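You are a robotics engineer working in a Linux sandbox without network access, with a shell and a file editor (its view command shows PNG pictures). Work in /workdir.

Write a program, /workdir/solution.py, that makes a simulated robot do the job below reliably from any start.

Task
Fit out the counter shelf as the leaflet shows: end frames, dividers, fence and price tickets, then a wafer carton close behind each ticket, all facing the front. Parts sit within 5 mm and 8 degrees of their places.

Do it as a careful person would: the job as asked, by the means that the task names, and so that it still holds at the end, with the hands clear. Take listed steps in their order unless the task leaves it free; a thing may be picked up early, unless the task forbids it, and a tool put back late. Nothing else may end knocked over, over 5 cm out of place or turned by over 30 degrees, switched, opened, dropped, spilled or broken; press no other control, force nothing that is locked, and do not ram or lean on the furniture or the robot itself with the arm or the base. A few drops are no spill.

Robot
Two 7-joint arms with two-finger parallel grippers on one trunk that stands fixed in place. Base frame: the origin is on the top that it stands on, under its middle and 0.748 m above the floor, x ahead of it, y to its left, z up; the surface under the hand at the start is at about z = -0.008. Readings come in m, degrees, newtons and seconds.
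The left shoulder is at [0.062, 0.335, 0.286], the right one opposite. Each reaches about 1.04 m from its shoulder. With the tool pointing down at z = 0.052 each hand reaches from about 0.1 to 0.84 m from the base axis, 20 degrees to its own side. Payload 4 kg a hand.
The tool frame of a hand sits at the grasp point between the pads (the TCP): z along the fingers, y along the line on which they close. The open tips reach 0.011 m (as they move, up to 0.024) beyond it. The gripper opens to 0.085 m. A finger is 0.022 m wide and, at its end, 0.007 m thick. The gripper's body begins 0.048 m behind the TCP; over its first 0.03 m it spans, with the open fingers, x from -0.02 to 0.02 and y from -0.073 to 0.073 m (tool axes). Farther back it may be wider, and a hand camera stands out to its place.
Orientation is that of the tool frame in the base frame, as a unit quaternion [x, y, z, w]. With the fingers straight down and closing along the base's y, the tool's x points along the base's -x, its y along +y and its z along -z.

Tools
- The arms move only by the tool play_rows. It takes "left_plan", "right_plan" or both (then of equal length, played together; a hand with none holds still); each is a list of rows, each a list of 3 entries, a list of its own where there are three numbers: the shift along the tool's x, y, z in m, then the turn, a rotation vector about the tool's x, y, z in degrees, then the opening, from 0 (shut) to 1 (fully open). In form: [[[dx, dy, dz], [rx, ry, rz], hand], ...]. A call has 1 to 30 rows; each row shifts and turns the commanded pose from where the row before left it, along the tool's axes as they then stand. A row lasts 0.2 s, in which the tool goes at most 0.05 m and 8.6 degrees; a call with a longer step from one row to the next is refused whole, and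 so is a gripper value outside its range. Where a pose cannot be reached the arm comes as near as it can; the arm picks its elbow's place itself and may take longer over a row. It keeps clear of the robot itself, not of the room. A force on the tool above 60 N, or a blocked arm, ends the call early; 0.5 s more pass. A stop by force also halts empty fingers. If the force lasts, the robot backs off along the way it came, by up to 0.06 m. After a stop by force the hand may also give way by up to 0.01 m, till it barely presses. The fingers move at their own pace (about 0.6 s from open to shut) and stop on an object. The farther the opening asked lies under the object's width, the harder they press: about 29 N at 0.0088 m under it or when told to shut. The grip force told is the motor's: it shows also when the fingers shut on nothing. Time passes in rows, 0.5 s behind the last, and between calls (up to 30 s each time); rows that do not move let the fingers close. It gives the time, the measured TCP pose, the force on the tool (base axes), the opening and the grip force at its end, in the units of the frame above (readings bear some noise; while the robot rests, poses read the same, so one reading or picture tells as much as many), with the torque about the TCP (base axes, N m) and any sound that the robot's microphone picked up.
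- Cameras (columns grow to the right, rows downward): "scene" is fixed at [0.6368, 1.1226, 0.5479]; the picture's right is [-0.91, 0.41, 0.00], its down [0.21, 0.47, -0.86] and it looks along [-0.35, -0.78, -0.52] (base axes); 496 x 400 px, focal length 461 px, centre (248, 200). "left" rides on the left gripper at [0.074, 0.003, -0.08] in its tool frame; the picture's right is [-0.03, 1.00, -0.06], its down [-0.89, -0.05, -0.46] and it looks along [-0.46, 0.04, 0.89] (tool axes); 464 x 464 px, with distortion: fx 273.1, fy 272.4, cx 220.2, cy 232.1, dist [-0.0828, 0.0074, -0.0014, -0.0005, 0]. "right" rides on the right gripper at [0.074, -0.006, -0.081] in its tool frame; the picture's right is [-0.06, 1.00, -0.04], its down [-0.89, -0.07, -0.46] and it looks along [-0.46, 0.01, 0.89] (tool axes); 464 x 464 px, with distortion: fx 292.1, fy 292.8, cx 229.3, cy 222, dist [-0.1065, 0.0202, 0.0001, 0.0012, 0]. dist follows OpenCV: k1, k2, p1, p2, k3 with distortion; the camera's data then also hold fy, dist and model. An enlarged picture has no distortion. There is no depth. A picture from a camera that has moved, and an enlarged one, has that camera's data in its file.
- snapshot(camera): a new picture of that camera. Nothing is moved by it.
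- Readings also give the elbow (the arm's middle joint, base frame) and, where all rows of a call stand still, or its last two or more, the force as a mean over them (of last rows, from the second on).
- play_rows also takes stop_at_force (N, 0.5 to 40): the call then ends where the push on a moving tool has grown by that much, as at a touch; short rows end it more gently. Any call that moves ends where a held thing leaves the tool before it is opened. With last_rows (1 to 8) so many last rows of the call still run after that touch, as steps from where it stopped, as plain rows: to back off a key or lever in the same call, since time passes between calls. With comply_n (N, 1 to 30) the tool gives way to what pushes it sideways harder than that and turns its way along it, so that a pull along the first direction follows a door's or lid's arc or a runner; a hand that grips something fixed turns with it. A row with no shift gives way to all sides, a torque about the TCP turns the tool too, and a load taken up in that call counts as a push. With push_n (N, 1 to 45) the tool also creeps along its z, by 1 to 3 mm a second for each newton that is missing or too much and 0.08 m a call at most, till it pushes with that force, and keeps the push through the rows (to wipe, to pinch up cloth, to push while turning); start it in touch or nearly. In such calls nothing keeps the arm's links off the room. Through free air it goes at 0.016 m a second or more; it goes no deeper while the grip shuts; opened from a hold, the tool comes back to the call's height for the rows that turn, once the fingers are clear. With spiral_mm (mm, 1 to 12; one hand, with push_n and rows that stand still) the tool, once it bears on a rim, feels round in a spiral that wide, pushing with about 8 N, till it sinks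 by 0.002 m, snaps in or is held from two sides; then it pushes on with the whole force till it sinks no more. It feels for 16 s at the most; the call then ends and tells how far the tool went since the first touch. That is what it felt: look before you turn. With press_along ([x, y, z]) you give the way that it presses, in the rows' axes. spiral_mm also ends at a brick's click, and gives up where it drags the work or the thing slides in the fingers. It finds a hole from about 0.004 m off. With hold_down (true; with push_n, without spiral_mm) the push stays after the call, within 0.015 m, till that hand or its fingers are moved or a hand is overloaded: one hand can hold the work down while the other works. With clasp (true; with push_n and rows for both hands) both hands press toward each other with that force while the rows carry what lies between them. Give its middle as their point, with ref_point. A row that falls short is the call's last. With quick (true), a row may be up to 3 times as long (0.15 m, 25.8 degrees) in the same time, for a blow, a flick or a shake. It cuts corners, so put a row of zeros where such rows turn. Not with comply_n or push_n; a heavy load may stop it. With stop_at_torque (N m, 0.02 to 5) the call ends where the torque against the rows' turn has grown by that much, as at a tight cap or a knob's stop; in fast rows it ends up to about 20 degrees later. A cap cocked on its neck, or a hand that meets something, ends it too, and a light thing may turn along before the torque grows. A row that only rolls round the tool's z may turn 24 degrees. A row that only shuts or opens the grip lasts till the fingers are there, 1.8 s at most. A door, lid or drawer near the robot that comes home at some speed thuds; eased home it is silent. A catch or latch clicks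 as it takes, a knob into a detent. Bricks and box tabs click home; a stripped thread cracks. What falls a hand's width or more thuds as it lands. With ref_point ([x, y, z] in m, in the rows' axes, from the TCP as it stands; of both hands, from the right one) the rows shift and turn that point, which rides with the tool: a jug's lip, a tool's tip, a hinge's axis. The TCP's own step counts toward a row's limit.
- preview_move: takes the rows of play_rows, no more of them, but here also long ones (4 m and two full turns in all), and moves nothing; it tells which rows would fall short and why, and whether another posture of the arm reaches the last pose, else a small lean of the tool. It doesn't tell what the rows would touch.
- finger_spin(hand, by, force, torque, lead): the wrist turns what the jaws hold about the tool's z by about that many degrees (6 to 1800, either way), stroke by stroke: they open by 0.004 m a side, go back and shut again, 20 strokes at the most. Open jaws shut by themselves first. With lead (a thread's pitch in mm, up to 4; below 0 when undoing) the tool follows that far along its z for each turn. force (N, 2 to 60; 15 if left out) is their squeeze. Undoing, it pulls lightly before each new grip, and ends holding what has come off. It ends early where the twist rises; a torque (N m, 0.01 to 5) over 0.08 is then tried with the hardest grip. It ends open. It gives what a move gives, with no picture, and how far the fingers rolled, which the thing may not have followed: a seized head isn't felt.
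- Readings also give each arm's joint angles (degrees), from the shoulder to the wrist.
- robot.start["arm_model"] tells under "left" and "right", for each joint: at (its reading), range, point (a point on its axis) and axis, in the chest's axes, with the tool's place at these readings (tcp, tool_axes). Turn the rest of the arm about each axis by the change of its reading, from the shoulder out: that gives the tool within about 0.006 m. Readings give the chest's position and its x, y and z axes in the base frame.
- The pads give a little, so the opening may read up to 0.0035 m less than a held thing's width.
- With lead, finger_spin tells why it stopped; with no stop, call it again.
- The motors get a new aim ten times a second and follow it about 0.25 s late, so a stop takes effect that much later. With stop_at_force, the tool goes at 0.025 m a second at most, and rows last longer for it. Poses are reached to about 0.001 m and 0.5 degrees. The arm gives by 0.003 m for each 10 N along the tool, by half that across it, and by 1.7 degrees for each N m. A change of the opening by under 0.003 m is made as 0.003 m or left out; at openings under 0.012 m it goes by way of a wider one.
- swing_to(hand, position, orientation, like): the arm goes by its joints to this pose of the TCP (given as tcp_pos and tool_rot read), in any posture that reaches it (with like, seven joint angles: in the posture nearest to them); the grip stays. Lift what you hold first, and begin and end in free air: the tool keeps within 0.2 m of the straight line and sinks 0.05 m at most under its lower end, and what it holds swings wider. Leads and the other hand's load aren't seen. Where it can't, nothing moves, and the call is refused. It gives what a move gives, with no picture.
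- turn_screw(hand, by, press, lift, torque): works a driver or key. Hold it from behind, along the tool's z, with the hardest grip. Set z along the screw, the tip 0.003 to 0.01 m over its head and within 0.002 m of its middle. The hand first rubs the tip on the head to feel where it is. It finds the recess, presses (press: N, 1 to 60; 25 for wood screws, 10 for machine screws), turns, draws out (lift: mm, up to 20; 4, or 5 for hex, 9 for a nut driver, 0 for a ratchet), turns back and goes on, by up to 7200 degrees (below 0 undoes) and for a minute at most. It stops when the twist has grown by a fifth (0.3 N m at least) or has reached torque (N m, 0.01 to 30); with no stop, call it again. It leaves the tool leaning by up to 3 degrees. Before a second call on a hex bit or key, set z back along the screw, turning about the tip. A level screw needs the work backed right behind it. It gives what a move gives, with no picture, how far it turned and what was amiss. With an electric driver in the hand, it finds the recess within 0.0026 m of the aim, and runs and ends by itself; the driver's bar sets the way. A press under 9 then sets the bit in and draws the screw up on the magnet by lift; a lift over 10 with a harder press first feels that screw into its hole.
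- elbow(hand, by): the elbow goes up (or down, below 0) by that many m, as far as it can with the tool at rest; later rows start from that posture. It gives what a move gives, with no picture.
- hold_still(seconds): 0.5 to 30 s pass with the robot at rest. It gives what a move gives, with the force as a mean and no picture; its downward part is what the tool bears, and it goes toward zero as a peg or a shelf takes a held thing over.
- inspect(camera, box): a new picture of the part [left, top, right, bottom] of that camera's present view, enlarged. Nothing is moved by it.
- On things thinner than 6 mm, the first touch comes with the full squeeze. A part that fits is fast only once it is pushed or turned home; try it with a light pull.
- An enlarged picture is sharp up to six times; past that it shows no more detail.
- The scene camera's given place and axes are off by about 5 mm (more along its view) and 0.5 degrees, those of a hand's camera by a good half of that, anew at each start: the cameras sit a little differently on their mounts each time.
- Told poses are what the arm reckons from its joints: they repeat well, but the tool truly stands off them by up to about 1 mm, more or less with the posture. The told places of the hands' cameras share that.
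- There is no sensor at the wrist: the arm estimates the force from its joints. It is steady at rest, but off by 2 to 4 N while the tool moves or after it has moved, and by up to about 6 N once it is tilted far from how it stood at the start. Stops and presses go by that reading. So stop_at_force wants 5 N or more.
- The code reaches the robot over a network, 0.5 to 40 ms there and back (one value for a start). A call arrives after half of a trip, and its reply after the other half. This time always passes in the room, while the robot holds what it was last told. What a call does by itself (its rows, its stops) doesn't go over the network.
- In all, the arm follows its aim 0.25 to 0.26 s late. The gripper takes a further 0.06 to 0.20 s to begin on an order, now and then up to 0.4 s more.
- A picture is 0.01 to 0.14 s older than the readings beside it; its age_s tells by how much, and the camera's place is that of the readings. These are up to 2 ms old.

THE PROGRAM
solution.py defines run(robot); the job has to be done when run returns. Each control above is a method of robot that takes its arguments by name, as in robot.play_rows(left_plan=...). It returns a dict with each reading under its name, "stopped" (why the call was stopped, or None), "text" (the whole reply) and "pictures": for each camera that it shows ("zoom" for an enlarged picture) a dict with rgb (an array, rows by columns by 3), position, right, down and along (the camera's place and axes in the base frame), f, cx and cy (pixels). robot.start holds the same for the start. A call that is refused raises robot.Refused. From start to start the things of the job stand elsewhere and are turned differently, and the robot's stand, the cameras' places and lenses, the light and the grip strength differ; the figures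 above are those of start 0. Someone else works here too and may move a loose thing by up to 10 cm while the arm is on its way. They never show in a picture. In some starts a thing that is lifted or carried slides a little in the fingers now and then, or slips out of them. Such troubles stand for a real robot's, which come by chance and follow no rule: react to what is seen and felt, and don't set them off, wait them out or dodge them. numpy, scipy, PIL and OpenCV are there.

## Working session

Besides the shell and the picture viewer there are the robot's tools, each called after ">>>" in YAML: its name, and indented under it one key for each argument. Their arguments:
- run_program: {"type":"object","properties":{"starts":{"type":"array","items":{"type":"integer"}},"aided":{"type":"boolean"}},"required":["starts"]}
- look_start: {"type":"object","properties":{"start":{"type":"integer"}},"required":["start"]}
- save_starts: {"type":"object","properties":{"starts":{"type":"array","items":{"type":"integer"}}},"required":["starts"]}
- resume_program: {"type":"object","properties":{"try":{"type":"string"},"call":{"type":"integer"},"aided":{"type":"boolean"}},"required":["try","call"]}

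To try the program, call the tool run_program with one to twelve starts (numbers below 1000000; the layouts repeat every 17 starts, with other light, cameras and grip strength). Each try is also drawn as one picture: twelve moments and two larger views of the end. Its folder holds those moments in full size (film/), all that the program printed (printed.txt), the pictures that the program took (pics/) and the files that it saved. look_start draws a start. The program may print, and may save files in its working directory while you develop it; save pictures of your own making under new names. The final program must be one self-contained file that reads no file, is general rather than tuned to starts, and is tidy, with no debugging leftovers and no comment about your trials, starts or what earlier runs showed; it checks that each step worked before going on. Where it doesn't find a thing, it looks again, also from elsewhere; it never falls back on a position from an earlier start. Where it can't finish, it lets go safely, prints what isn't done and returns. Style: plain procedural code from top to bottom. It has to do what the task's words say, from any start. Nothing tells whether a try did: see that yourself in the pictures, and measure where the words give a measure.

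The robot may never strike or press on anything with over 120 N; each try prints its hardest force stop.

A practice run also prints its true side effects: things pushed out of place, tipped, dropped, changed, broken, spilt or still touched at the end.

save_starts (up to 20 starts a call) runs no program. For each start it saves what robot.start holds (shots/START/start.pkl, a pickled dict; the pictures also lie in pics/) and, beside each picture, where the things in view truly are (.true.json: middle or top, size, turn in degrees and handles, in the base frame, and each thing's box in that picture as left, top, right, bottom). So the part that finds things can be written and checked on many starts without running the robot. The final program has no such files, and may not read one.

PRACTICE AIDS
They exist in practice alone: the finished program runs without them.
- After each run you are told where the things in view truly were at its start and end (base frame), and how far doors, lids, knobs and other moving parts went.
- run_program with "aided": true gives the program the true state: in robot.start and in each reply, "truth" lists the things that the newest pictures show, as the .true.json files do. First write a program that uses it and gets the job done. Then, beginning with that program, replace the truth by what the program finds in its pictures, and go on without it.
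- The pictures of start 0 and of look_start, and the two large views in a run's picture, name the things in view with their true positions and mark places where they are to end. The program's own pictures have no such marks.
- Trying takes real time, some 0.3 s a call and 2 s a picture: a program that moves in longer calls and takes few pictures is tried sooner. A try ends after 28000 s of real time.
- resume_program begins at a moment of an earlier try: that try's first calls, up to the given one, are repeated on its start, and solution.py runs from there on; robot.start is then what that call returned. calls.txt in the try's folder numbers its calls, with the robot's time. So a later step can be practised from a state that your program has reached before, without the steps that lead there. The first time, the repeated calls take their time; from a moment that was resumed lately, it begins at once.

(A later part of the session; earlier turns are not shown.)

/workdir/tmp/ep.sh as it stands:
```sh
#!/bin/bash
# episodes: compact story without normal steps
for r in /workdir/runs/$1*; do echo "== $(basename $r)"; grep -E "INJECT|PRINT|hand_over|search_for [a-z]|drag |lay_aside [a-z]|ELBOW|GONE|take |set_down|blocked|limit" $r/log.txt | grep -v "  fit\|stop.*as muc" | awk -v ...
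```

>>> run_program:
  starts: [2023,2024,2025,2026,2027,2028,2029,2030]
  aided: true

```text
start 2023: the program ran to its end; ended at 1508 s after 1131 calls; force stops 0; side effects: none; picture: runs/035_start2023/film.png
truly, at the start (base frame, m): counter shelf middle [0.319, 0.304, 0.066], turned -134.0 degrees; wire fence middle [0.542, 0.602, 0.024], turned -40.0 degrees; tall end frame middle [0.57, 0.453, 0.045], turned -130.0 degrees; tall end frame middle [0.526, 0.49, 0.045], turned -130.0 degrees; low wire divider middle [0.48, 0.53, 0.026], turned -130.0 degrees; low wire divider middle [0.435, 0.568, 0.026], turned -130.0 degrees; low wire divider middle [0.391, 0.605, 0.026], turned -130.0 degrees; red price ticket middle [-0.005, 0.159, 0.02], turned 48.0 degrees; raspberry wafer carton middle [0.073, 0.087, 0.056], turned 48.0 degrees; yellow price ticket middle [0.085, 0.194, 0.02], turned 48.0 degrees; honey wafer carton middle [0.119, 0.045, 0.056], turned 48.0 degrees; pandan wafer carton middle [0.178, 0.109, 0.056], turned -132.0 degrees; purple price ticket middle [0.053, 0.223, 0.02], turned 48.0 degrees; taro wafer carton middle [0.131, 0.151, 0.056], turned -133.0 degrees; counter shelf leaflet middle [0.561, 0.068, 0.125], turned -147.0 degrees; drilled block middle [0.496, 0.548, 0.001], turned -130.0 degrees
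truly, at the end (base frame, m): counter shelf middle [0.319, 0.304, 0.066], turned -134.0 degrees; wire fence middle [0.28, 0.342, 0.05], turned -134.0 degrees; tall end frame middle [0.223, 0.183, 0.07], turned 136.0 degrees; tall end frame middle [0.438, 0.402, 0.07], turned -44.0 degrees; low wire divider middle [0.278, 0.239, 0.051], turned 135.0 degrees; low wire divider middle [0.331, 0.292, 0.051], turned 136.0 degrees; low wire divider middle [0.384, 0.346, 0.051], turned 136.0 degrees; red price ticket middle [0.339, 0.443, 0.024], turned -134.0 degrees; raspberry wafer carton middle [0.378, 0.405, 0.081], turned -134.0 degrees; yellow price ticket middle [0.286, 0.389, 0.024], turned -134.0 degrees; honey wafer carton middle [0.325, 0.351, 0.081], turned -135.0 degrees; green price ticket middle [0.233, 0.335, 0.024], turned -134.0 degrees; pandan wafer carton middle [0.269, 0.298, 0.081], turned -134.0 degrees; purple price ticket middle [0.18, 0.281, 0.024], turned -135.0 degrees; taro wafer carton middle [0.218, 0.244, 0.081], turned -135.0 degrees; counter shelf leaflet middle [0.561, 0.068, 0.125], turned -147.0 degrees

start 2024: the program ran to its end; ended at 2804 s after 1989 calls; force stops 2, the hardest at 62 N; side effects: wj wafers green broken; picture: runs/035_start2024/film.png
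truly, at the start (base frame, m): counter shelf middle [0.35, 0.327, 0.082], turned -131.0 degrees; wire fence middle [0.589, 0.628, 0.035], turned -36.0 degrees; tall end frame middle [0.632, 0.466, 0.058], turned -126.0 degrees; tall end frame middle [0.58, 0.504, 0.058], turned -126.0 degrees; low wire divider middle [0.526, 0.544, 0.037], turned -126.0 degrees; low wire divider middle [0.474, 0.582, 0.037], turned -126.0 degrees; low wire divider middle [0.423, 0.62, 0.037], turned -126.0 degrees; red price ticket middle [0.085, 0.228, 0.031], turned 50.0 degrees; raspberry wafer carton middle [0.165, 0.034, 0.071], turned -130.0 degrees; yellow price ticket middle [0.059, 0.124, 0.031], turned 50.0 degrees; honey wafer carton middle [0.112, 0.079, 0.071], turned -130.0 degrees; green price ticket middle [0.121, 0.197, 0.031], turned 50.0 degrees; pandan wafer carton middle [0.174, 0.152, 0.071], turned 50.0 degrees; purple price ticket middle [0.022, 0.155, 0.031], turned 50.0 degrees; taro wafer carton middle [0.227, 0.107, 0.071], turned 50.0 degrees; counter shelf leaflet middle [0.561, 0.061, 0.132], turned -139.0 degrees
truly, at the end (base frame, m): counter shelf middle [0.35, 0.327, 0.082], turned -131.0 degrees; wire fence middle [0.305, 0.366, 0.063], turned 49.0 degrees; tall end frame middle [0.476, 0.441, 0.086], turned 139.0 degrees; tall end frame middle [0.256, 0.192, 0.086], turned 139.0 degrees; low wire divider middle [0.365, 0.315, 0.065], turned 139.0 degrees; low wire divider middle [0.308, 0.25, 0.065], turned 139.0 degrees; low wire divider middle [0.418, 0.375, 0.065], turned -41.0 degrees; red price ticket middle [0.363, 0.481, 0.035], turned -131.0 degrees; raspberry wafer carton middle [0.408, 0.443, 0.098], turned -131.0 degrees;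 yellow price ticket middle [0.308, 0.418, 0.035], turned -131.0 degrees; honey wafer carton middle [0.355, 0.378, 0.098], turned -133.0 degrees; green price ticket middle [0.254, 0.356, 0.035], turned -131.0 degrees; pandan wafer carton middle [0.18, 0.129, 0.039], turned 51.0 degrees; purple price ticket middle [0.198, 0.293, 0.035], turned -131.0 degrees; taro wafer carton middle [0.237, 0.09, 0.071], turned 50.0 degrees; counter shelf leaflet middle [0.561, 0.061, 0.132], turned -139.0 degrees
^^^^^^^^^^^^^^^^^^^^^^^^^^^^^^
RuntimeError: dev time limit

start 2025: the program ran to its end; ended at 1534 s after 1080 calls; force stops 2, the hardest at 137 N; side effects: none; picture: runs/035_start2025/film.png
truly, at the start (base frame, m): counter shelf middle [0.389, 0.354, 0.069], turned -136.0 degrees; wire fence middle [0.575, 0.656, 0.028], turned -29.0 degrees; tall end frame middle [0.63, 0.518, 0.048], turned -119.0 degrees; tall end frame middle [0.581, 0.545, 0.048], turned -119.0 degrees; low wire divider middle [0.528, 0.574, 0.03], turned -119.0 degrees; low wire divider middle [0.479, 0.602, 0.03], turned -119.0 degrees; low wire divider middle [0.429, 0.629, 0.03], turned -119.0 degrees; red price ticket middle [0.077, 0.147, 0.024], turned -132.0 degrees; raspberry wafer carton middle [0.122, 0.105, 0.059], turned -132.0 degrees; yellow price ticket middle [0.134, 0.209, 0.024], turned 48.0 degrees; honey wafer carton middle [0.167, 0.064, 0.059], turned 48.0 degrees; green price ticket middle [0.102, 0.238, 0.024], turned 48.0 degrees; pandan wafer carton middle [0.225, 0.127, 0.059], turned -132.0 degrees; taro wafer carton middle [0.179, 0.168, 0.059], turned 48.0 degrees; drilled block middle [0.541, 0.595, 0.005], turned -119.0 degrees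; counter shelf leaflet middle [0.581, 0.077, 0.129], turned -118.0 degrees
truly, at the end (base frame, m): counter shelf middle [0.389, 0.354, 0.069], turned -136.0 degrees; wire fence middle [0.352, 0.392, 0.053], turned 44.0 degrees; tall end frame middle [0.508, 0.447, 0.073], turned 134.0 degrees; tall end frame middle [0.298, 0.241, 0.073], turned 134.0 degrees; low wire divider middle [0.454, 0.394, 0.054], turned 134.0 degrees; low wire divider middle [0.402, 0.343, 0.054], turned 134.0 degrees; low wire divider middle [0.349, 0.291, 0.054], turned 135.0 degrees; red price ticket middle [0.412, 0.49, 0.028], turned -136.0 degrees; raspberry wafer carton middle [0.449, 0.452, 0.084], turned -136.0 degrees; yellow price ticket middle [0.359, 0.438, 0.028], turned -136.0 degrees; honey wafer carton middle [0.396, 0.4, 0.084], turned -136.0 degrees; green price ticket middle [0.306, 0.387, 0.028], turned -136.0 degrees; pandan wafer carton middle [0.344, 0.349, 0.084], turned -135.0 degrees; purple price ticket middle [0.253, 0.335, 0.028], turned -135.0 degrees; taro wafer carton middle [0.291, 0.297, 0.084], turned -135.0 degrees; counter shelf leaflet middle [0.581, 0.077, 0.129], turned -118.0 degrees

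start 2026: the program ran to its end; ended at 1549 s after 1140 calls; force stops 0; side effects: none; picture: runs/035_start2026/film.png
truly, at the start (base frame, m): counter shelf middle [0.342, 0.341, 0.07], turned -122.0 degrees; wire fence middle [0.581, 0.63, 0.026], turned -25.0 degrees; tall end frame middle [0.651, 0.489, 0.048], turned -115.0 degrees; tall end frame middle [0.596, 0.514, 0.048], turned -115.0 degrees; low wire divider middle [0.538, 0.54, 0.028], turned -115.0 degrees; low wire divider middle [0.483, 0.565, 0.028], turned -115.0 degrees; low wire divider middle [0.429, 0.591, 0.028], turned -115.0 degrees; raspberry wafer carton middle [0.167, 0.046, 0.059], turned 47.0 degrees; yellow price ticket middle [0.132, 0.201, 0.022], turned 47.0 degrees; honey wafer carton middle [0.228, 0.113, 0.059], turned 47.0 degrees; green price ticket middle [0.071, 0.135, 0.022], turned -133.0 degrees; pandan wafer carton middle [0.18, 0.157, 0.059], turned -133.0 degrees; purple price ticket middle [0.099, 0.232, 0.022], turned -133.0 degrees; taro wafer carton middle [0.119, 0.091, 0.059], turned 47.0 degrees; drilled block middle [0.55, 0.563, 0.002], turned -115.0 degrees; counter shelf leaflet middle [0.61, 0.113, 0.125], turned -119.0 degrees
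truly, at the end (base frame, m): counter shelf middle [0.342, 0.341, 0.07], turned -122.0 degrees; wire fence middle [0.295, 0.371, 0.052], turned 58.0 degrees; tall end frame middle [0.439, 0.462, 0.074], turned 148.0 degrees; tall end frame middle [0.275, 0.198, 0.074], turned -32.0 degrees; low wire divider middle [0.4, 0.399, 0.054], turned 148.0 degrees; low wire divider middle [0.316, 0.264, 0.054], turned 148.0 degrees; low wire divider middle [0.359, 0.332, 0.054], turned 148.0 degrees; red price ticket middle [0.331, 0.486, 0.026], turned -122.0 degrees; raspberry wafer carton middle [0.38, 0.457, 0.085], turned -122.0 degrees; yellow price ticket middle [0.29, 0.42, 0.026], turned -122.0 degrees; honey wafer carton middle [0.337, 0.389, 0.085], turned -123.0 degrees; green price ticket middle [0.249, 0.353, 0.026], turned -122.0 degrees; pandan wafer carton middle [0.296, 0.324, 0.085], turned -123.0 degrees; purple price ticket middle [0.206, 0.287, 0.026], turned -122.0 degrees; taro wafer carton middle [0.256, 0.257, 0.085], turned -122.0 degrees

start 2027: the program ran to its end; ended at 1655 s after 1258 calls; force stops 0; side effects: none; picture: runs/035_start2027/film.png
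truly, at the start (base frame, m): counter shelf middle [0.397, 0.38, 0.072], turned -153.0 degrees; wire fence middle [0.661, 0.638, 0.029], turned -62.0 degrees; tall end frame middle [0.632, 0.485, 0.05], turned -152.0 degrees; tall end frame middle [0.604, 0.537, 0.05], turned -152.0 degrees; low wire divider middle [0.574, 0.593, 0.03], turned -152.0 degrees; low wire divider middle [0.546, 0.645, 0.03], turned -152.0 degrees; low wire divider middle [0.518, 0.697, 0.03], turned -152.0 degrees; red price ticket middle [0.072, 0.228, 0.024], turned 42.0 degrees; raspberry wafer carton middle [0.144, 0.147, 0.061], turned 42.0 degrees; yellow price ticket middle [0.102, 0.195, 0.024], turned 42.0 degrees; honey wafer carton middle [0.254, 0.158, 0.061], turned 42.0 degrees; green price ticket middle [0.139, 0.287, 0.024], turned 42.0 degrees; pandan wafer carton middle [0.187, 0.099, 0.061], turned 42.0 degrees; purple price ticket middle [0.168, 0.254, 0.024], turned 42.0 degrees; taro wafer carton middle [0.211, 0.206, 0.061], turned 40.0 degrees; drilled block middle [0.596, 0.603, 0.004], turned -152.0 degrees
truly, at the end (base frame, m): counter shelf middle [0.397, 0.38, 0.072], turned -153.0 degrees; wire fence middle [0.372, 0.43, 0.054], turned -153.0 degrees; tall end frame middle [0.542, 0.434, 0.075], turned -64.0 degrees; tall end frame middle [0.269, 0.296, 0.075], turned 117.0 degrees; low wire divider middle [0.473, 0.399, 0.056], turned -63.0 degrees; low wire divider middle [0.337, 0.33, 0.056], turned 117.0 degrees; low wire divider middle [0.404, 0.365, 0.056], turned 117.0 degrees; red price ticket middle [0.462, 0.508, 0.028], turned -153.0 degrees; raspberry wafer carton middle [0.488, 0.458, 0.087], turned -153.0 degrees; yellow price ticket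 middle [0.393, 0.474, 0.028], turned -153.0 degrees; honey wafer carton middle [0.419, 0.424, 0.087], turned -153.0 degrees; green price ticket middle [0.324, 0.439, 0.028], turned -153.0 degrees; pandan wafer carton middle [0.35, 0.388, 0.087], turned -153.0 degrees; purple price ticket middle [0.254, 0.404, 0.028], turned -153.0 degrees; taro wafer carton middle [0.282, 0.355, 0.087], turned -154.0 degrees

start 2028: the program ran to its end; ended at 2800 s after 1929 calls; force stops 0; side effects: none; picture: runs/035_start2028/film.png
truly, at the start (base frame, m): counter shelf middle [0.372, 0.354, 0.076], turned -131.0 degrees; wire fence middle [0.601, 0.67, 0.03], turned -30.0 degrees; tall end frame middle [0.661, 0.514, 0.053], turned -120.0 degrees; tall end frame middle [0.605, 0.546, 0.053], turned -120.0 degrees; low wire divider middle [0.547, 0.58, 0.032], turned -120.0 degrees; low wire divider middle [0.492, 0.612, 0.032], turned -120.0 degrees; low wire divider middle [0.436, 0.644, 0.032], turned -120.0 degrees; red price ticket middle [0.076, 0.159, 0.025], turned 48.0 degrees; raspberry wafer carton middle [0.243, 0.139, 0.065], turned 48.0 degrees; honey wafer carton middle [0.18, 0.067, 0.065], turned 49.0 degrees; green price ticket middle [0.139, 0.231, 0.025], turned -131.0 degrees; pandan wafer carton middle [0.191, 0.185, 0.065], turned 49.0 degrees; purple price ticket middle [0.103, 0.262, 0.025], turned -131.0 degrees; taro wafer carton middle [0.128, 0.113, 0.065], turned 49.0 degrees; drilled block middle [0.561, 0.602, 0.004], turned -120.0 degrees; delivery insert middle [0.147, 0.159, 0.005], turned -131.0 degrees
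truly, at the end (base frame, m): counter shelf middle [0.372, 0.354, 0.076], turned -131.0 degrees; wire fence middle [0.328, 0.394, 0.058], turned -131.0 degrees; tall end frame middle [0.275, 0.215, 0.081], turned 139.0 degrees; tall end frame middle [0.495, 0.464, 0.081], turned 139.0 degrees; low wire divider middle [0.331, 0.279, 0.059], turned 139.0 degrees; low wire divider middle [0.441, 0.403, 0.059], turned -41.0 degrees; low wire divider middle [0.388, 0.343, 0.059], turned 139.0 degrees; red price ticket middle [0.386, 0.508, 0.029], turned -131.0 degrees; raspberry wafer carton middle [0.432, 0.47, 0.093], turned -131.0 degrees; yellow price ticket middle [0.33, 0.446, 0.029], turned -131.0 degrees; honey wafer carton middle [0.376, 0.405, 0.093], turned -132.0 degrees; green price ticket middle [0.277, 0.383, 0.029], turned -131.0 degrees; pandan wafer carton middle [0.322, 0.344, 0.093], turned -132.0 degrees; purple price ticket middle [0.221, 0.321, 0.029], turned -132.0 degrees; taro wafer carton middle [0.267, 0.282, 0.093], turned -131.0 degrees

start 2029: the program ran to its end; ended at 1186 s after 833 calls; force stops 0; side effects: none; picture: runs/035_start2029/film.png
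truly, at the start (base frame, m): counter shelf middle [0.359, 0.369, 0.072], turned -136.0 degrees; wire fence middle [0.639, 0.643, 0.027], turned -43.0 degrees; tall end frame middle [0.661, 0.482, 0.049], turned -133.0 degrees; tall end frame middle [0.616, 0.524, 0.049], turned -133.0 degrees; low wire divider middle [0.568, 0.569, 0.028], turned -133.0 degrees; low wire divider middle [0.523, 0.611, 0.028], turned -133.0 degrees; low wire divider middle [0.477, 0.653, 0.028], turned -133.0 degrees; red price ticket middle [0.049, 0.201, 0.022], turned 46.0 degrees; raspberry wafer carton middle [0.13, 0.122, 0.061], turned 45.0 degrees; yellow price ticket middle [0.147, 0.236, 0.022], turned 46.0 degrees; honey wafer carton middle [0.243, 0.142, 0.061], turned -134.0 degrees; green price ticket middle [0.113, 0.268, 0.022], turned 46.0 degrees; pandan wafer carton middle [0.179, 0.075, 0.061], turned 46.0 degrees; purple price ticket middle [0.082, 0.169, 0.022], turned 46.0 degrees; taro wafer carton middle [0.195, 0.189, 0.061], turned 46.0 degrees; drilled block middle [0.586, 0.587, 0.001], turned -133.0 degrees
truly, at the end (base frame, m): counter shelf middle [0.359, 0.369, 0.072], turned -136.0 degrees; wire fence middle [0.319, 0.411, 0.053], turned 44.0 degrees; tall end frame middle [0.49, 0.47, 0.076], turned 134.0 degrees; tall end frame middle [0.255, 0.242, 0.076], turned 134.0 degrees; low wire divider middle [0.314, 0.3, 0.055], turned 134.0 degrees; low wire divider middle [0.43, 0.412, 0.055], turned 134.0 degrees; low wire divider middle [0.371, 0.355, 0.055], turned 134.0 degrees; red price ticket middle [0.385, 0.517, 0.026], turned -136.0 degrees; raspberry wafer carton middle [0.425, 0.475, 0.088], turned -136.0 degrees; yellow price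 ticket middle [0.327, 0.461, 0.026], turned -136.0 degrees; honey wafer carton middle [0.367, 0.419, 0.088], turned -135.0 degrees; green price ticket middle [0.269, 0.404, 0.026], turned -136.0 degrees; pandan wafer carton middle [0.31, 0.364, 0.088], turned -136.0 degrees; purple price ticket middle [0.21, 0.349, 0.026], turned -136.0 degrees; taro wafer carton middle [0.251, 0.307, 0.088], turned -136.0 degrees

start 2030: the program ran to its end; ended at 1740 s after 1209 calls; force stops 0; side effects: none; picture: runs/035_start2030/film.png
truly, at the start (base frame, m): counter shelf middle [0.383, 0.273, 0.071], turned -133.0 degrees; wire fence middle [0.631, 0.541, 0.028], turned -34.0 degrees; tall end frame middle [0.677, 0.392, 0.05], turned -124.0 degrees; tall end frame middle [0.627, 0.425, 0.05], turned -124.0 degrees; low wire divider middle [0.575, 0.46, 0.03], turned -124.0 degrees; low wire divider middle [0.526, 0.493, 0.03], turned -124.0 degrees; low wire divider middle [0.477, 0.527, 0.03], turned -124.0 degrees; red price ticket middle [0.067, 0.23, 0.024], turned 43.0 degrees; raspberry wafer carton middle [0.076, 0.089, 0.061], turned 43.0 degrees; yellow price ticket middle [0.032, 0.136, 0.024], turned 43.0 degrees; honey wafer carton middle [0.141, 0.15, 0.061], turned 43.0 degrees; green price ticket middle [0.002, 0.169, 0.024], turned 43.0 degrees; pandan wafer carton middle [0.12, 0.042, 0.061], turned 43.0 degrees; purple price ticket middle [0.097, 0.197, 0.024], turned 43.0 degrees; taro wafer carton middle [0.185, 0.103, 0.061], turned -135.0 degrees; counter shelf leaflet middle [0.567, 0.005, 0.128], turned -156.0 degrees
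truly, at the end (base frame, m): counter shelf middle [0.383, 0.273, 0.071], turned -133.0 degrees; wire fence middle [0.342, 0.311, 0.054], turned 47.0 degrees; tall end frame middle [0.289, 0.147, 0.075], turned 137.0 degrees; tall end frame middle [0.501, 0.372, 0.075], turned 137.0 degrees; low wire divider middle [0.449, 0.317, 0.055], turned 137.0 degrees; low wire divider middle [0.396, 0.261, 0.055], turned 137.0 degrees; low wire divider middle [0.343, 0.205, 0.055], turned 136.0 degrees; red price ticket middle [0.4, 0.416, 0.028], turned -133.0 degrees; raspberry wafer carton middle [0.442, 0.378, 0.087], turned -133.0 degrees; yellow price ticket middle [0.348, 0.36, 0.028], turned -133.0 degrees; honey wafer carton middle [0.388, 0.321, 0.087], turned -133.0 degrees; green price ticket middle [0.294, 0.304, 0.028], turned -133.0 degrees; pandan wafer carton middle [0.335, 0.266, 0.087], turned -133.0 degrees; purple price ticket middle [0.241, 0.246, 0.028], turned -133.0 degrees; taro wafer carton middle [0.283, 0.208, 0.087], turned -133.0 degrees; counter shelf leaflet middle [0.567, 0.005, 0.128], turned -156.0 degrees
```

```bash
cd /workdir; cat src/p[0-9]_*.py > solution.py; bash tmp/ep.sh 035 | cut -c1-420
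```

```text
== 035_start2023
tk E;sd E L
159v26 DROP;!SLIP;srch;tk E;ho E L;tk E L;sd E R;E E D D D rC pC pT tk gT;sd gT R
750v135 DROP;!SLIP;srch;tk gT;ho gT L;tk gT L;ho gT R;tk gT R;sd gT L;gT rT yT fence rC yC gC pC PRINT The shelf is fitted out.;
== 035_start2024
E E D D D tk gC;!the R hand was stopped (the held ;!SLIP;srch;tk gC;!the fingers did not get hold of i;tk gC;!the fingers did not get hold of i;tk gC;!it does not come along.;tk gC;!it is not where it was.;tk gC;!it does not come along.;tk gC;!the L hand was stopped (the held ;sd gC L;!it cannot be made out in the fing;!SLIP;tk yC;sd yC L
772v108 DROP;!SLIP;srch;tk yC;!the fingers did not get hold of i;tk yC;ho yC R;tk yC R;ho yC L;!it cannot be made out in the fing;!SLIP;srch;yC !it cannot be made out in the fing;!SLIP;srch;yC !it sits another way round in the ;ho yC L;!it cannot be made out in the fing;ho yC L;!it cannot be made out in the fing;ho yC L;!it cannot be made out in the fing;ho yC L;!it cannot be made out in the fing;ho yC L;!it cannot b
1563v184 DROP;!SLIP;srch;tk pT;ho pT R;tk pT R;sd pT L;tk gT;!it is not where it was.;gT tk rT;!it is not where it was.;rT rT yT fence tk rC;!it is not where it was.;rC srch;yC !it sits another way round in the ;sd yC L;srch;!it was not found.;srch;!it was not found.;srch; if world;RuntimeError: dev time limit;
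== 035_start2025
E E D D D rC tk pC;sd pC R
438v84 DROP;!SLIP;srch;tk pC;ho pC L;tk pC L;sd pC R;pT tk gT;sd gT R
781v127 DROP;!SLIP;srch;tk gT;stop L approach short;!the L hand did not arrive (the fo;tk gT;stop L approach short;!the L hand did not arrive (the fo;tk gT;ho gT R;tk gT R;ho gT L;tk gT L;sd gT R;rT yT fence rC yC gC pC PRINT The shelf is fitted out.;
== 035_start2026
E tk E;sd E L
190v35 DROP;!SLIP;srch;tk E;ho E R;tk E R;sd E L;D D D gC pC pT gT rT tk yT;sd yT L
835v144 DROP;!SLIP;srch;tk yT;!the fingers did not get hold of i;tk yT;!the fingers did not get hold of i;tk yT;drag yT;!no hand could get at it.;tk yT;ho yT L;tk yT L;ho yT R;tk yT R;sd yT L;fence rC yC gC pC PRINT The shelf is fitted out.;
== 035_start2027
tk E;sd E L
153v26 DROP;!SLIP;srch;tk E;!the L hand was stopped (the held ;!SLIP;srch;tk E;!the L hand was stopped (the held ;!SLIP;srch;tk E;drag E;!no hand could get at it.;tk E;!the fingers did not get hold of i;tk E;ho E L;tk E L;sd E R;E tk E;!it is not where it was.;E D D D pC rC pT gT tk rT;sd rT L
1010v175 DROP;!SLIP;srch;tk rT;ho rT L;tk rT L;ho rT R;tk rT R;sd rT L;yT fence rC yC gC pC PRINT The shelf is fitted out.;
== 035_start2028
E E D D D gC pC pT gT tk rT;sd rT L
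618v121 DROP;!SLIP;srch;rT tk rT;ho rT L;tk rT L;ho rT R;tk rT R;sd rT L;yT tk fence;sd fence L
1078v169 DROP;!SLIP;srch;!it was not found.;srch;!it was not found.;srch;!it was not found.;srch;!it was not found.;srch;tk fence;ho fence L;tk fence L;sd fence R;rC yC gC pC PRINT Not done: fence.;
== 035_start2029
E E D D D pC rC pT tk gT;sd gT L
567v112 DROP;!SLIP;srch;gT rT yT fence rC yC tk gC;sd gC L
984v184 DROP;!SLIP;srch;gC pC PRINT The shelf is fitted out.;
== 035_start2030
E E D D D yC rC tk pT;sd pT R
524v103 DROP;!SLIP;srch;tk pT;ho pT R;tk pT R;sd pT L;tk pT;ho pT R;tk pT R;ho pT L;tk pT L;sd pT R;gT rT yT tk fence;sd fence L
1161v173 DROP;!SLIP;srch;tk fence;!the R hand was stopped (the held ;!SLIP;srch;tk fence;ho fence L;tk fence L;sd fence R;rC yC gC pC PRINT The shelf is fitted out.;
```

```bash
cd /workdir; ls; ls src tmp | head -80; cat tmp/lg.sh tmp/mv.sh; ls -d */035* 2>/dev/null
```

```text
geo0.py
lib0.py
mont.py
off.py
pics
runs
shots
solution.py
src
start0
tmp
src:
dev.py
old
p1_base.py
p2_shapes.py
p3_vision.py
p4_motion.py
p5_grasps.py
p6_survey.py
p7_job.py
x1.py
x10.py
x11.py
x12.py
x13.py
x14.py
x15.py
x2.py
x3.py
x4.py
x5.py
x6.py
x7.py
x8.py
x9.py

tmp:
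a.png
an10.py
an11.py
an6.py
an7.py
an8.py
an9.py
b.png
ba.pk
ba.py
c.png
c1.py
chk.py
chk2.py
chk3.py
chk4.py
chk5.py
chk6.py
col.py
e.py
e1.py
e10.py
e2.py
e3.py
e4.py
e5.py
e6.py
e7.py
e8.py
e9.py
ed.py
ep.sh
f2.py
f3.py
f4.py
f5.py
f6.py
f7.py
fake.py
fz.py
g1.py
k1.py
k2.py
k3.py
lay.py
lg.sh
m1.py
m2.py
m3.py
map.py
mk6.py
mv.sh
o1.txt
#!/bin/bash
# usage: lg.sh run from to
awk -v a=${2:-0} -v b=${3:-99999} '{t=substr($0,2); t=t+0; if (t>=a && t<=b) print}' /workdir/runs/$1/log.txt | sed -e 's/stopped in row.*changed by as.*//' -e 's/  */ /g' -e 's/\[ /[/g' -e 's/ \]/]/g' -e 's/measure_grasp/mg/' -e 's/array//' | cut -c1-170
#!/bin/bash
awk -v a=$2 -v b=$3 '{t=substr($0,2)+0; if (t>=a && t<=b) print}' /workdir/runs/$1/moves.txt | sed -e 's/\[\[.*\], \[/[/' -e 's/miss.*model [^w]*w/w/' -e 's/stopped in row//' -e 's/None \[\]//' -e 's/, / /g' -e 's/(left hand)//; s/(right hand)//' | cut -c1-130
runs/035_start2023
runs/035_start2024
runs/035_start2025
runs/035_start2026
runs/035_start2027
runs/035_start2028
runs/035_start2029
runs/035_start2030
```

```bash
cd /workdir; wc -l src/*.py; cat src/p4*.py
```

```text
   111 src/dev.py
   143 src/p1_base.py
   201 src/p2_shapes.py
   442 src/p3_vision.py
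   319 src/p4_motion.py
   234 src/p5_grasps.py
   241 src/p6_survey.py
   486 src/p7_job.py
    35 src/x1.py
    12 src/x10.py
    14 src/x11.py
    13 src/x12.py
    10 src/x13.py
    14 src/x14.py
     5 src/x15.py
    55 src/x2.py
    67 src/x3.py
    82 src/x4.py
    11 src/x5.py
    19 src/x6.py
    28 src/x7.py
    28 src/x8.py
    44 src/x9.py
  2614 total


# ---------------------------------------------------------------- moving

def read(reply):
    world["readings"].update(reply)
    return reply


def tool_pose(hand):
    pose = shift(*world["readings"][hand + "_tcp_pos"])
    pose[:3, :3] = Rotation.from_quat(world["readings"][hand + "_tool_rot"]).as_matrix()
    return pose


def grip_width(hand):
    return float(np.clip(world["readings"][hand + "_grip_width"], 0, FULL_OPENING))


def grip_force(hand):
    return world["readings"][hand + "_grip_force"]


def held_by(hand):
    return next((part for part in world["parts"] if part["hand"] == hand), None)


def rest(seconds=0.5):
    read(world["robot"].hold_still(seconds=seconds))


def posture(hand, pose):
    """The elbow's place and the last joint's angle at this pose with the elbow up, or None if out of reach."""
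    reach = wrist_of(pose) - SHOULDER[hand]
    span = length(reach)
    if not 0.245 < span < 0.725 or length(reach[:2]) < 0.1 or unit(reach[:2])[0] < -0.8:
        return None
    pitch = np.degrees(np.arccos(reach[2] / span)
                       - np.arccos((UPPER_ARM ** 2 + span ** 2 - FOREARM ** 2) / (2 * UPPER_ARM * span)))
    bend = np.degrees(np.arccos((span ** 2 - UPPER_ARM ** 2 - FOREARM ** 2) / (2 * UPPER_ARM * FOREARM)))
    upper_arm = turn("z", np.degrees(np.arctan2(reach[1], reach[0]))) @ turn("y", pitch)
    wrist = (upper_arm @ turn("y", bend))[:3, :3].T @ pose[:3, :3]
    roll, flex, twist = np.degrees([np.arctan2(wrist[1, 2], wrist[0, 2]), np.arccos(np.clip(wrist[2, 2], -1, 1)),
                                    np.arctan2(wrist[2, 1], wrist[2, 0])])
    if pitch < -15 or abs(roll) > 120 or not 8 < flex < 112 or abs(twist) > 168:
        return None
    return SHOULDER[hand] + UPPER_ARM * upper_arm[:3, 2], twist


def bearing(hand, numbers):
    """The direction from the shoulder to the hand, seen from above."""
    offset = carry(hand_pose(*numbers), (0, 0, -WRIST_BEHIND_TCP / 2)) - SHOULDER[hand]
    return np.degrees(np.arctan2(offset[1], offset[0]))


def steps_through(hand, poses, step, swing=7.5):
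    """Poses a row apart from the present aim on, turning the way that the last joint allows."""
    here = hand_numbers(tool_pose(hand))
    twist = world["readings"][hand + "_joint angles"][6] * (1 if hand == "right" else -1)
    twist += wrapped(here[3] - bearing(hand, here) - twist)
    steps = []
    for pose in poses:
        there = hand_numbers(pose)
        sweep = wrapped(bearing(hand, there) - bearing(hand, here))
        change = wrapped(there[3] - here[3])
        if abs(change) + abs(sweep) > 25 and abs(twist + change - sweep) > 180:
            change -= 360 * np.sign(twist + change - sweep)
        twist += change - sweep
        there[3] = here[3] + change
        turning = np.hypot(abs(change) + abs(there[4] - here[4]), there[5] - here[5])
        count = int(np.ceil(max(length(there[:3] - here[:3]) / step, turning / swing, 1)))
        steps += [hand_pose(*numbers) for numbers in np.linspace(here, there, count + 1)[1:]]
        here = there
    return steps


def rows_for(hand, steps):
    moves = [inverse(a) @ b for a, b in zip([tool_pose(hand)] + steps, steps)]
    opening = float(np.clip(world["opening"][hand] / FULL_OPENING, 0, 1))
    return [[m[:3, 3].tolist(), rotation_vector(m).tolist(), opening] for m in moves]


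def in_reach(hand, poses):
    rows = rows_for(hand, steps_through(hand, poses, step=0.3, swing=50))
    try:
        return "fall short" not in world["robot"].preview_move(**{hand + "_plan": rows})["text"]
    except world["robot"].Refused:
        return False


def play(hand, poses, step=0.035, **options):
    """Lead the hand through the poses. Returns None, or why it did not get there.

    The elbow may sag toward the wall, and quickly so while the tool is slanted; it is lifted between the calls.
    """
    steps = steps_through(hand, poses, step)
    count = 30 if options or all(pose[2, 2] < -0.79 for pose in steps) else 2
    for first in range(0, len(steps), count):
        batch = steps[first:first + count]
        reply = read(world["robot"].play_rows(**{hand + "_plan": rows_for(hand, batch)}, **options))
        miss = inverse(batch[-1]) @ tool_pose(hand)
        if not options and distances(np.array([reply[hand + "_elbow"]]), back_room()).min() < 0.05:
            read(world["robot"].elbow(hand=hand, by=0.08))
        if reply["stopped"]:
            return reply["stopped"]
        if "out of reach" in reply["text"] and (length(miss[:3, 3]) > 0.003 or length(rotation_vector(miss)) > 1.5):
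            return "out of reach"
    return None


def move(hand, *poses, step=0.035):
    why = play(hand, poses, step)
    if why:
        raise Trouble(f"the {hand} hand did not arrive ({why})")


def feel_toward(hand, pose, force=7):
    """Go straight and slowly until something is touched. Returns how far short of the pose that was."""
    why = play(hand, [pose], step=0.004, stop_at_force=force)
    if why and "as was asked" not in why:
        raise Trouble(f"the {hand} hand was stopped ({why})")
    return length((pose - tool_pose(hand))[:3, 3]) if why else 0


def set_opening(hand, opening):
    opening = round(float(np.clip(opening, 0, FULL_OPENING)), 4)
    if opening != world["opening"][hand] or abs(opening - grip_width(hand)) > 0.002:
        world["opening"][hand] = opening
        play(hand, [tool_pose(hand)] * 2)


def load_points(hand):
    """Points all over the hand and what it holds, in the tool frame."""
    points, part = hand_body(round(grip_width(hand), 3))[1], held_by(hand)
    return np.vstack([points, carry(inverse(part["grasp"]), part_body(part["kind"])[1])]) if part else points


def arm_and_load(hand):
    """The solids of this arm, its column and what it holds, for the other arm to keep clear of."""
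    part = held_by(hand)
    load = [part_body(part["kind"])[0] @ inverse(pose_of(part))] if part else []
    return np.vstack([arm_solids(hand), solids_of([column(hand, 0.062)]), *load])


def elbow_room(pose, elbow, points, other_arm):
    """The gap between the other arm and a forearm with these points of its hand."""
    return min(distances(beads(elbow, wrist_of(pose), 0.03), other_arm).min() - 0.045, gap(carry(pose, points[::3]), other_arm))


def way_is_clear(hand, poses, solids, other_arm):
    """Check a way that goes straight up, across and straight down; near its ends it may pass things closely."""
    points, start = load_points(hand), tool_pose(hand)
    tight = min(0.001, *(gap(carry(pose, points), solids) - 0.001 for pose in (start, poses[-1])))
    all_solids, reached = np.vstack([solids, back_room()]), None
    for pose in steps_through(hand, poses, step=0.015):
        arm = posture(hand, pose)
        if reached and (arm is None or abs(arm[1] - reached[1]) > 60):
            return False
        reached = arm
        near_end = any(np.allclose(pose[:2], end[:2], atol=1e-5) for end in (start, poses[-1]))
        if gap(carry(pose, points), solids if near_end else all_solids) < (tight if near_end else 0.018):
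            return False
        from_ends = min(length((pose - end)[:3, 3] * (1, 1, 0.25)) for end in (start, poses[-1]))
        if arm and elbow_room(pose, arm[0], points, other_arm) < min(from_ends / 3 - 0.005, 0.03):
            return False
    return True


def possible_ways(hand, goal):
    """Ways up, across and down to the goal: the straight ones from low to high, then detours from short to long."""
    start = tool_pose(hand)
    ends = np.array([hand_numbers(start), hand_numbers(goal)])
    low, high = ends[:, 2].min(), max(*ends[:, 2], 0.38)

    def way(heights, hubs):
        up, down = (shift(z=max(height - pose[2, 3], 0)) @ pose for pose, height in zip((start, goal), heights))
        return [up, *hubs, down, goal]

    for height in np.arange(low, high + 0.02, 0.02):
        yield way((height, height), [])
    ends[:, 3] = [wrapped(end[3] - bearing(hand, end)) for end in ends]
    detours = []
    for count in (1, 2) * 250:
        hubs = []
        for share in np.sort(chance.random(count)):
            hub = ends[0] + share * (ends[1] - ends[0]) + chance.normal(size=6) * (0.11, 0.11, 0, 20, 5, 0)
            hub[2] = chance.uniform(low, high)
            hub[3] += bearing(hand, (*hub[:3], 0))
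            hubs.append(hand_pose(*hub))
        detours.append(way(chance.uniform(low, high, 2), hubs))
    yield from sorted((poses for poses in detours if all(posture(hand, pose) for pose in poses[1:])),
                      key=lambda poses: length(np.diff([start, *poses], axis=0)[:, :3, 3]).sum())


def way_to(hand, goal, onward=()):
    """A clear way to the goal from which the onward poses are in reach too, or None."""
    solids, other_arm = scenery(), arm_and_load(OTHER[hand])
    clear = (poses for poses in possible_ways(hand, goal) if way_is_clear(hand, poses, solids, other_arm))
    refused = []
    for poses in clear:
        if refused.count(len(poses)) < 2 or len(poses) > 3:
            if in_reach(hand, [*poses, *onward]):
                return poses
            refused.append(len(poses))
        if len(refused) > 15:
            break
    return None


def feel_upward(hand):
    """Go up a little by touch, if the hand is hemmed in."""
    if gap(carry(tool_pose(hand), load_points(hand)), scenery()) < 0.02:
        feel_toward(hand, shift(z=0.035) @ tool_pose(hand))


def travel(hand, goal, onward=()):
    """Go to the goal by a clear way, if need be from higher up or afresh from the parking place."""
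    way = way_to(hand, goal, onward)
    for get_free in (feel_upward, feel_upward, park):
        if not way:
            get_free(hand)
            way = way_to(hand, goal, onward)
    if not way:
        raise Trouble(f"the {hand} hand has no clear way")
    move(hand, *way)


def plumb(hand, height):
    """The tool's pose straight above or below, at this height over the counter or as near it as the arm reaches."""
    pose = tool_pose(hand)
    poses = beads(shift(z=world["counter"] + height - pose[2, 3]) @ pose, pose, 0.01)
    return next((each for each in poses if posture(hand, each)), pose)


def rise(hand, height=0.2):
    """Go straight up toward this height, as far as the robot's own body allows."""
    poses = beads(plumb(hand, height), tool_pose(hand), 0.02)
    highest = next((pose for pose in poses if pose[2, 3] > poses[-1][2, 3] + 0.003 and in_reach(hand, [pose])), None)
    if highest is not None:
        move(hand, highest, step=0.02)


def park(hand):
    """Take the hand out of the way and untwist its arm, whose elbow wanders as it works."""
    pose, other = hand_pose(*PARKING[hand]), OTHER[hand]
    if length((tool_pose(hand) - pose)[:3, 3]) > 0.015:
        way = way_to(hand, pose)
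        if way is None and not held_by(other):
            move(other, *way_to(other, hand_pose(*PARKING[other])) or [])
            way = way_to(hand, pose)
        if way is None:
            rise(hand, 0.34)
        else:
            move(hand, *way)
    twisted = np.abs(np.subtract(world["readings"][hand + "_joint angles"], PARKED_JOINTS[hand])).max() > 15
    if twisted and carry(tool_pose(hand), load_points(hand))[:, 2].min() > world["counter"] + 0.2:
        read(world["robot"].swing_to(hand=hand, position=pose[:3, 3].tolist(), like=PARKED_JOINTS[hand],
                                     orientation=Rotation.from_matrix(pose[:3, :3]).as_quat().tolist()))


def get_ready(hand):
    """Make way for this hand, and untwist its arm if the elbow has wandered far."""
    park(OTHER[hand])
    if abs(world["readings"][hand + "_joint angles"][2] - PARKED_JOINTS[hand][2]) > 40:
        park(hand)


# ---------------------------------------------------------------- choosing where to look from

@functools.lru_cache(maxsize=None)
def glances():
    """Ways to hold the camera: the hand's turn, the direction from the thing to the camera, and the bother."""
    table = []
    for heading, tilt, lean in itertools.product(range(0, 360, 30), range(-45, 31, 15), range(-30, 31, 15)):
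        pose = hand_pose(0, 0, 0, heading, tilt, lean)
        for bother, ray in ((0, (-0.24, 0, 0.97)), (0.4, (0, 0, 1)), (0.4, (-0.3, 0.35, 0.89)), (0.4, (-0.3, -0.35, 0.89))):
            table.append((pose, heading, -pose[:3, :3] @ ray, bother + np.hypot(tilt, lean) / 40))
    return [np.array(column) for column in zip(*table)]


def viewpoints(hand, points, directions, distance, heading, part):
    """Hand poses that show the points from about one of these directions, the best first."""
    turns, headings, toward, bother = glances()
    off = np.degrees(np.arccos(np.clip((toward @ unit(np.atleast_2d(directions)).T).max(1), -1, 1)))
    wanted, weight = (hand_numbers(tool_pose(hand))[3], 1 / 200) if heading is None else (heading, 1 / 10)
    costs = (bother + off / 8 + weight * np.abs(wrapped(headings - wanted)))[:, None] + [0, 0.6, 1.4, 2.4]
    solids, other_arm = np.vstack([scenery(without=part), arm_solids(OTHER[hand])]), arm_and_load(OTHER[hand])
    low = solids_of([brick((-2, 2), (-2, 2), (-1, world["counter"] + 0.17))])
    obstacles = np.vstack([solids, back_room(), low])
    own_solids, own_points = hand_body(round(grip_width(hand), 3))
    side, found = world["lens"][hand]["rgb"].shape[0], []
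    for i, j in zip(*np.unravel_index(np.argsort(costs, axis=None), costs.shape)):
        if len(found) > 5 and costs[i, j] > found[0][0]:
            break
        eye = points.mean(0) + toward[i] * distance * (1, 1.25, 1.5, 1.8)[j]
        pose = shift(*eye) @ turns[i] @ shift(*-world["mount"][hand][:3, 3])
        arm = posture(hand, pose)
        if (arm and gap(carry(pose, own_points[::3]), obstacles) > 0.025
                and elbow_room(pose, arm[0], own_points, other_arm) > 0.04):
            seen = (np.abs(project(lens_at(hand, pose), points) - side / 2) < 0.47 * side).all(1)
            seen &= ~screened(eye, points, np.vstack([solids, own_solids @ inverse(pose)]))
            found = sorted(found + [(costs[i, j] + 6 * (1 - seen.mean()), pose)], key=lambda entry: entry[0])
    return [pose for _, pose in found[:6]]


def look_at(hand, points, directions, distance, heading=None, part=None):
    """Bring the hand's camera to where it sees the points, and take a picture of them."""
    for pose in viewpoints(hand, points, directions, distance, heading, part):
        way = way_to(hand, pose)
        if way:
            move(hand, *way)
            rest()
            return look(hand, points)
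    raise Trouble(f"the {hand} camera has no view")


def from_above(azimuth, slant):
    """The direction that leans from straight up by slant, toward the azimuth."""
    return (turn("z", azimuth) @ turn("y", slant))[:3, 2]
```

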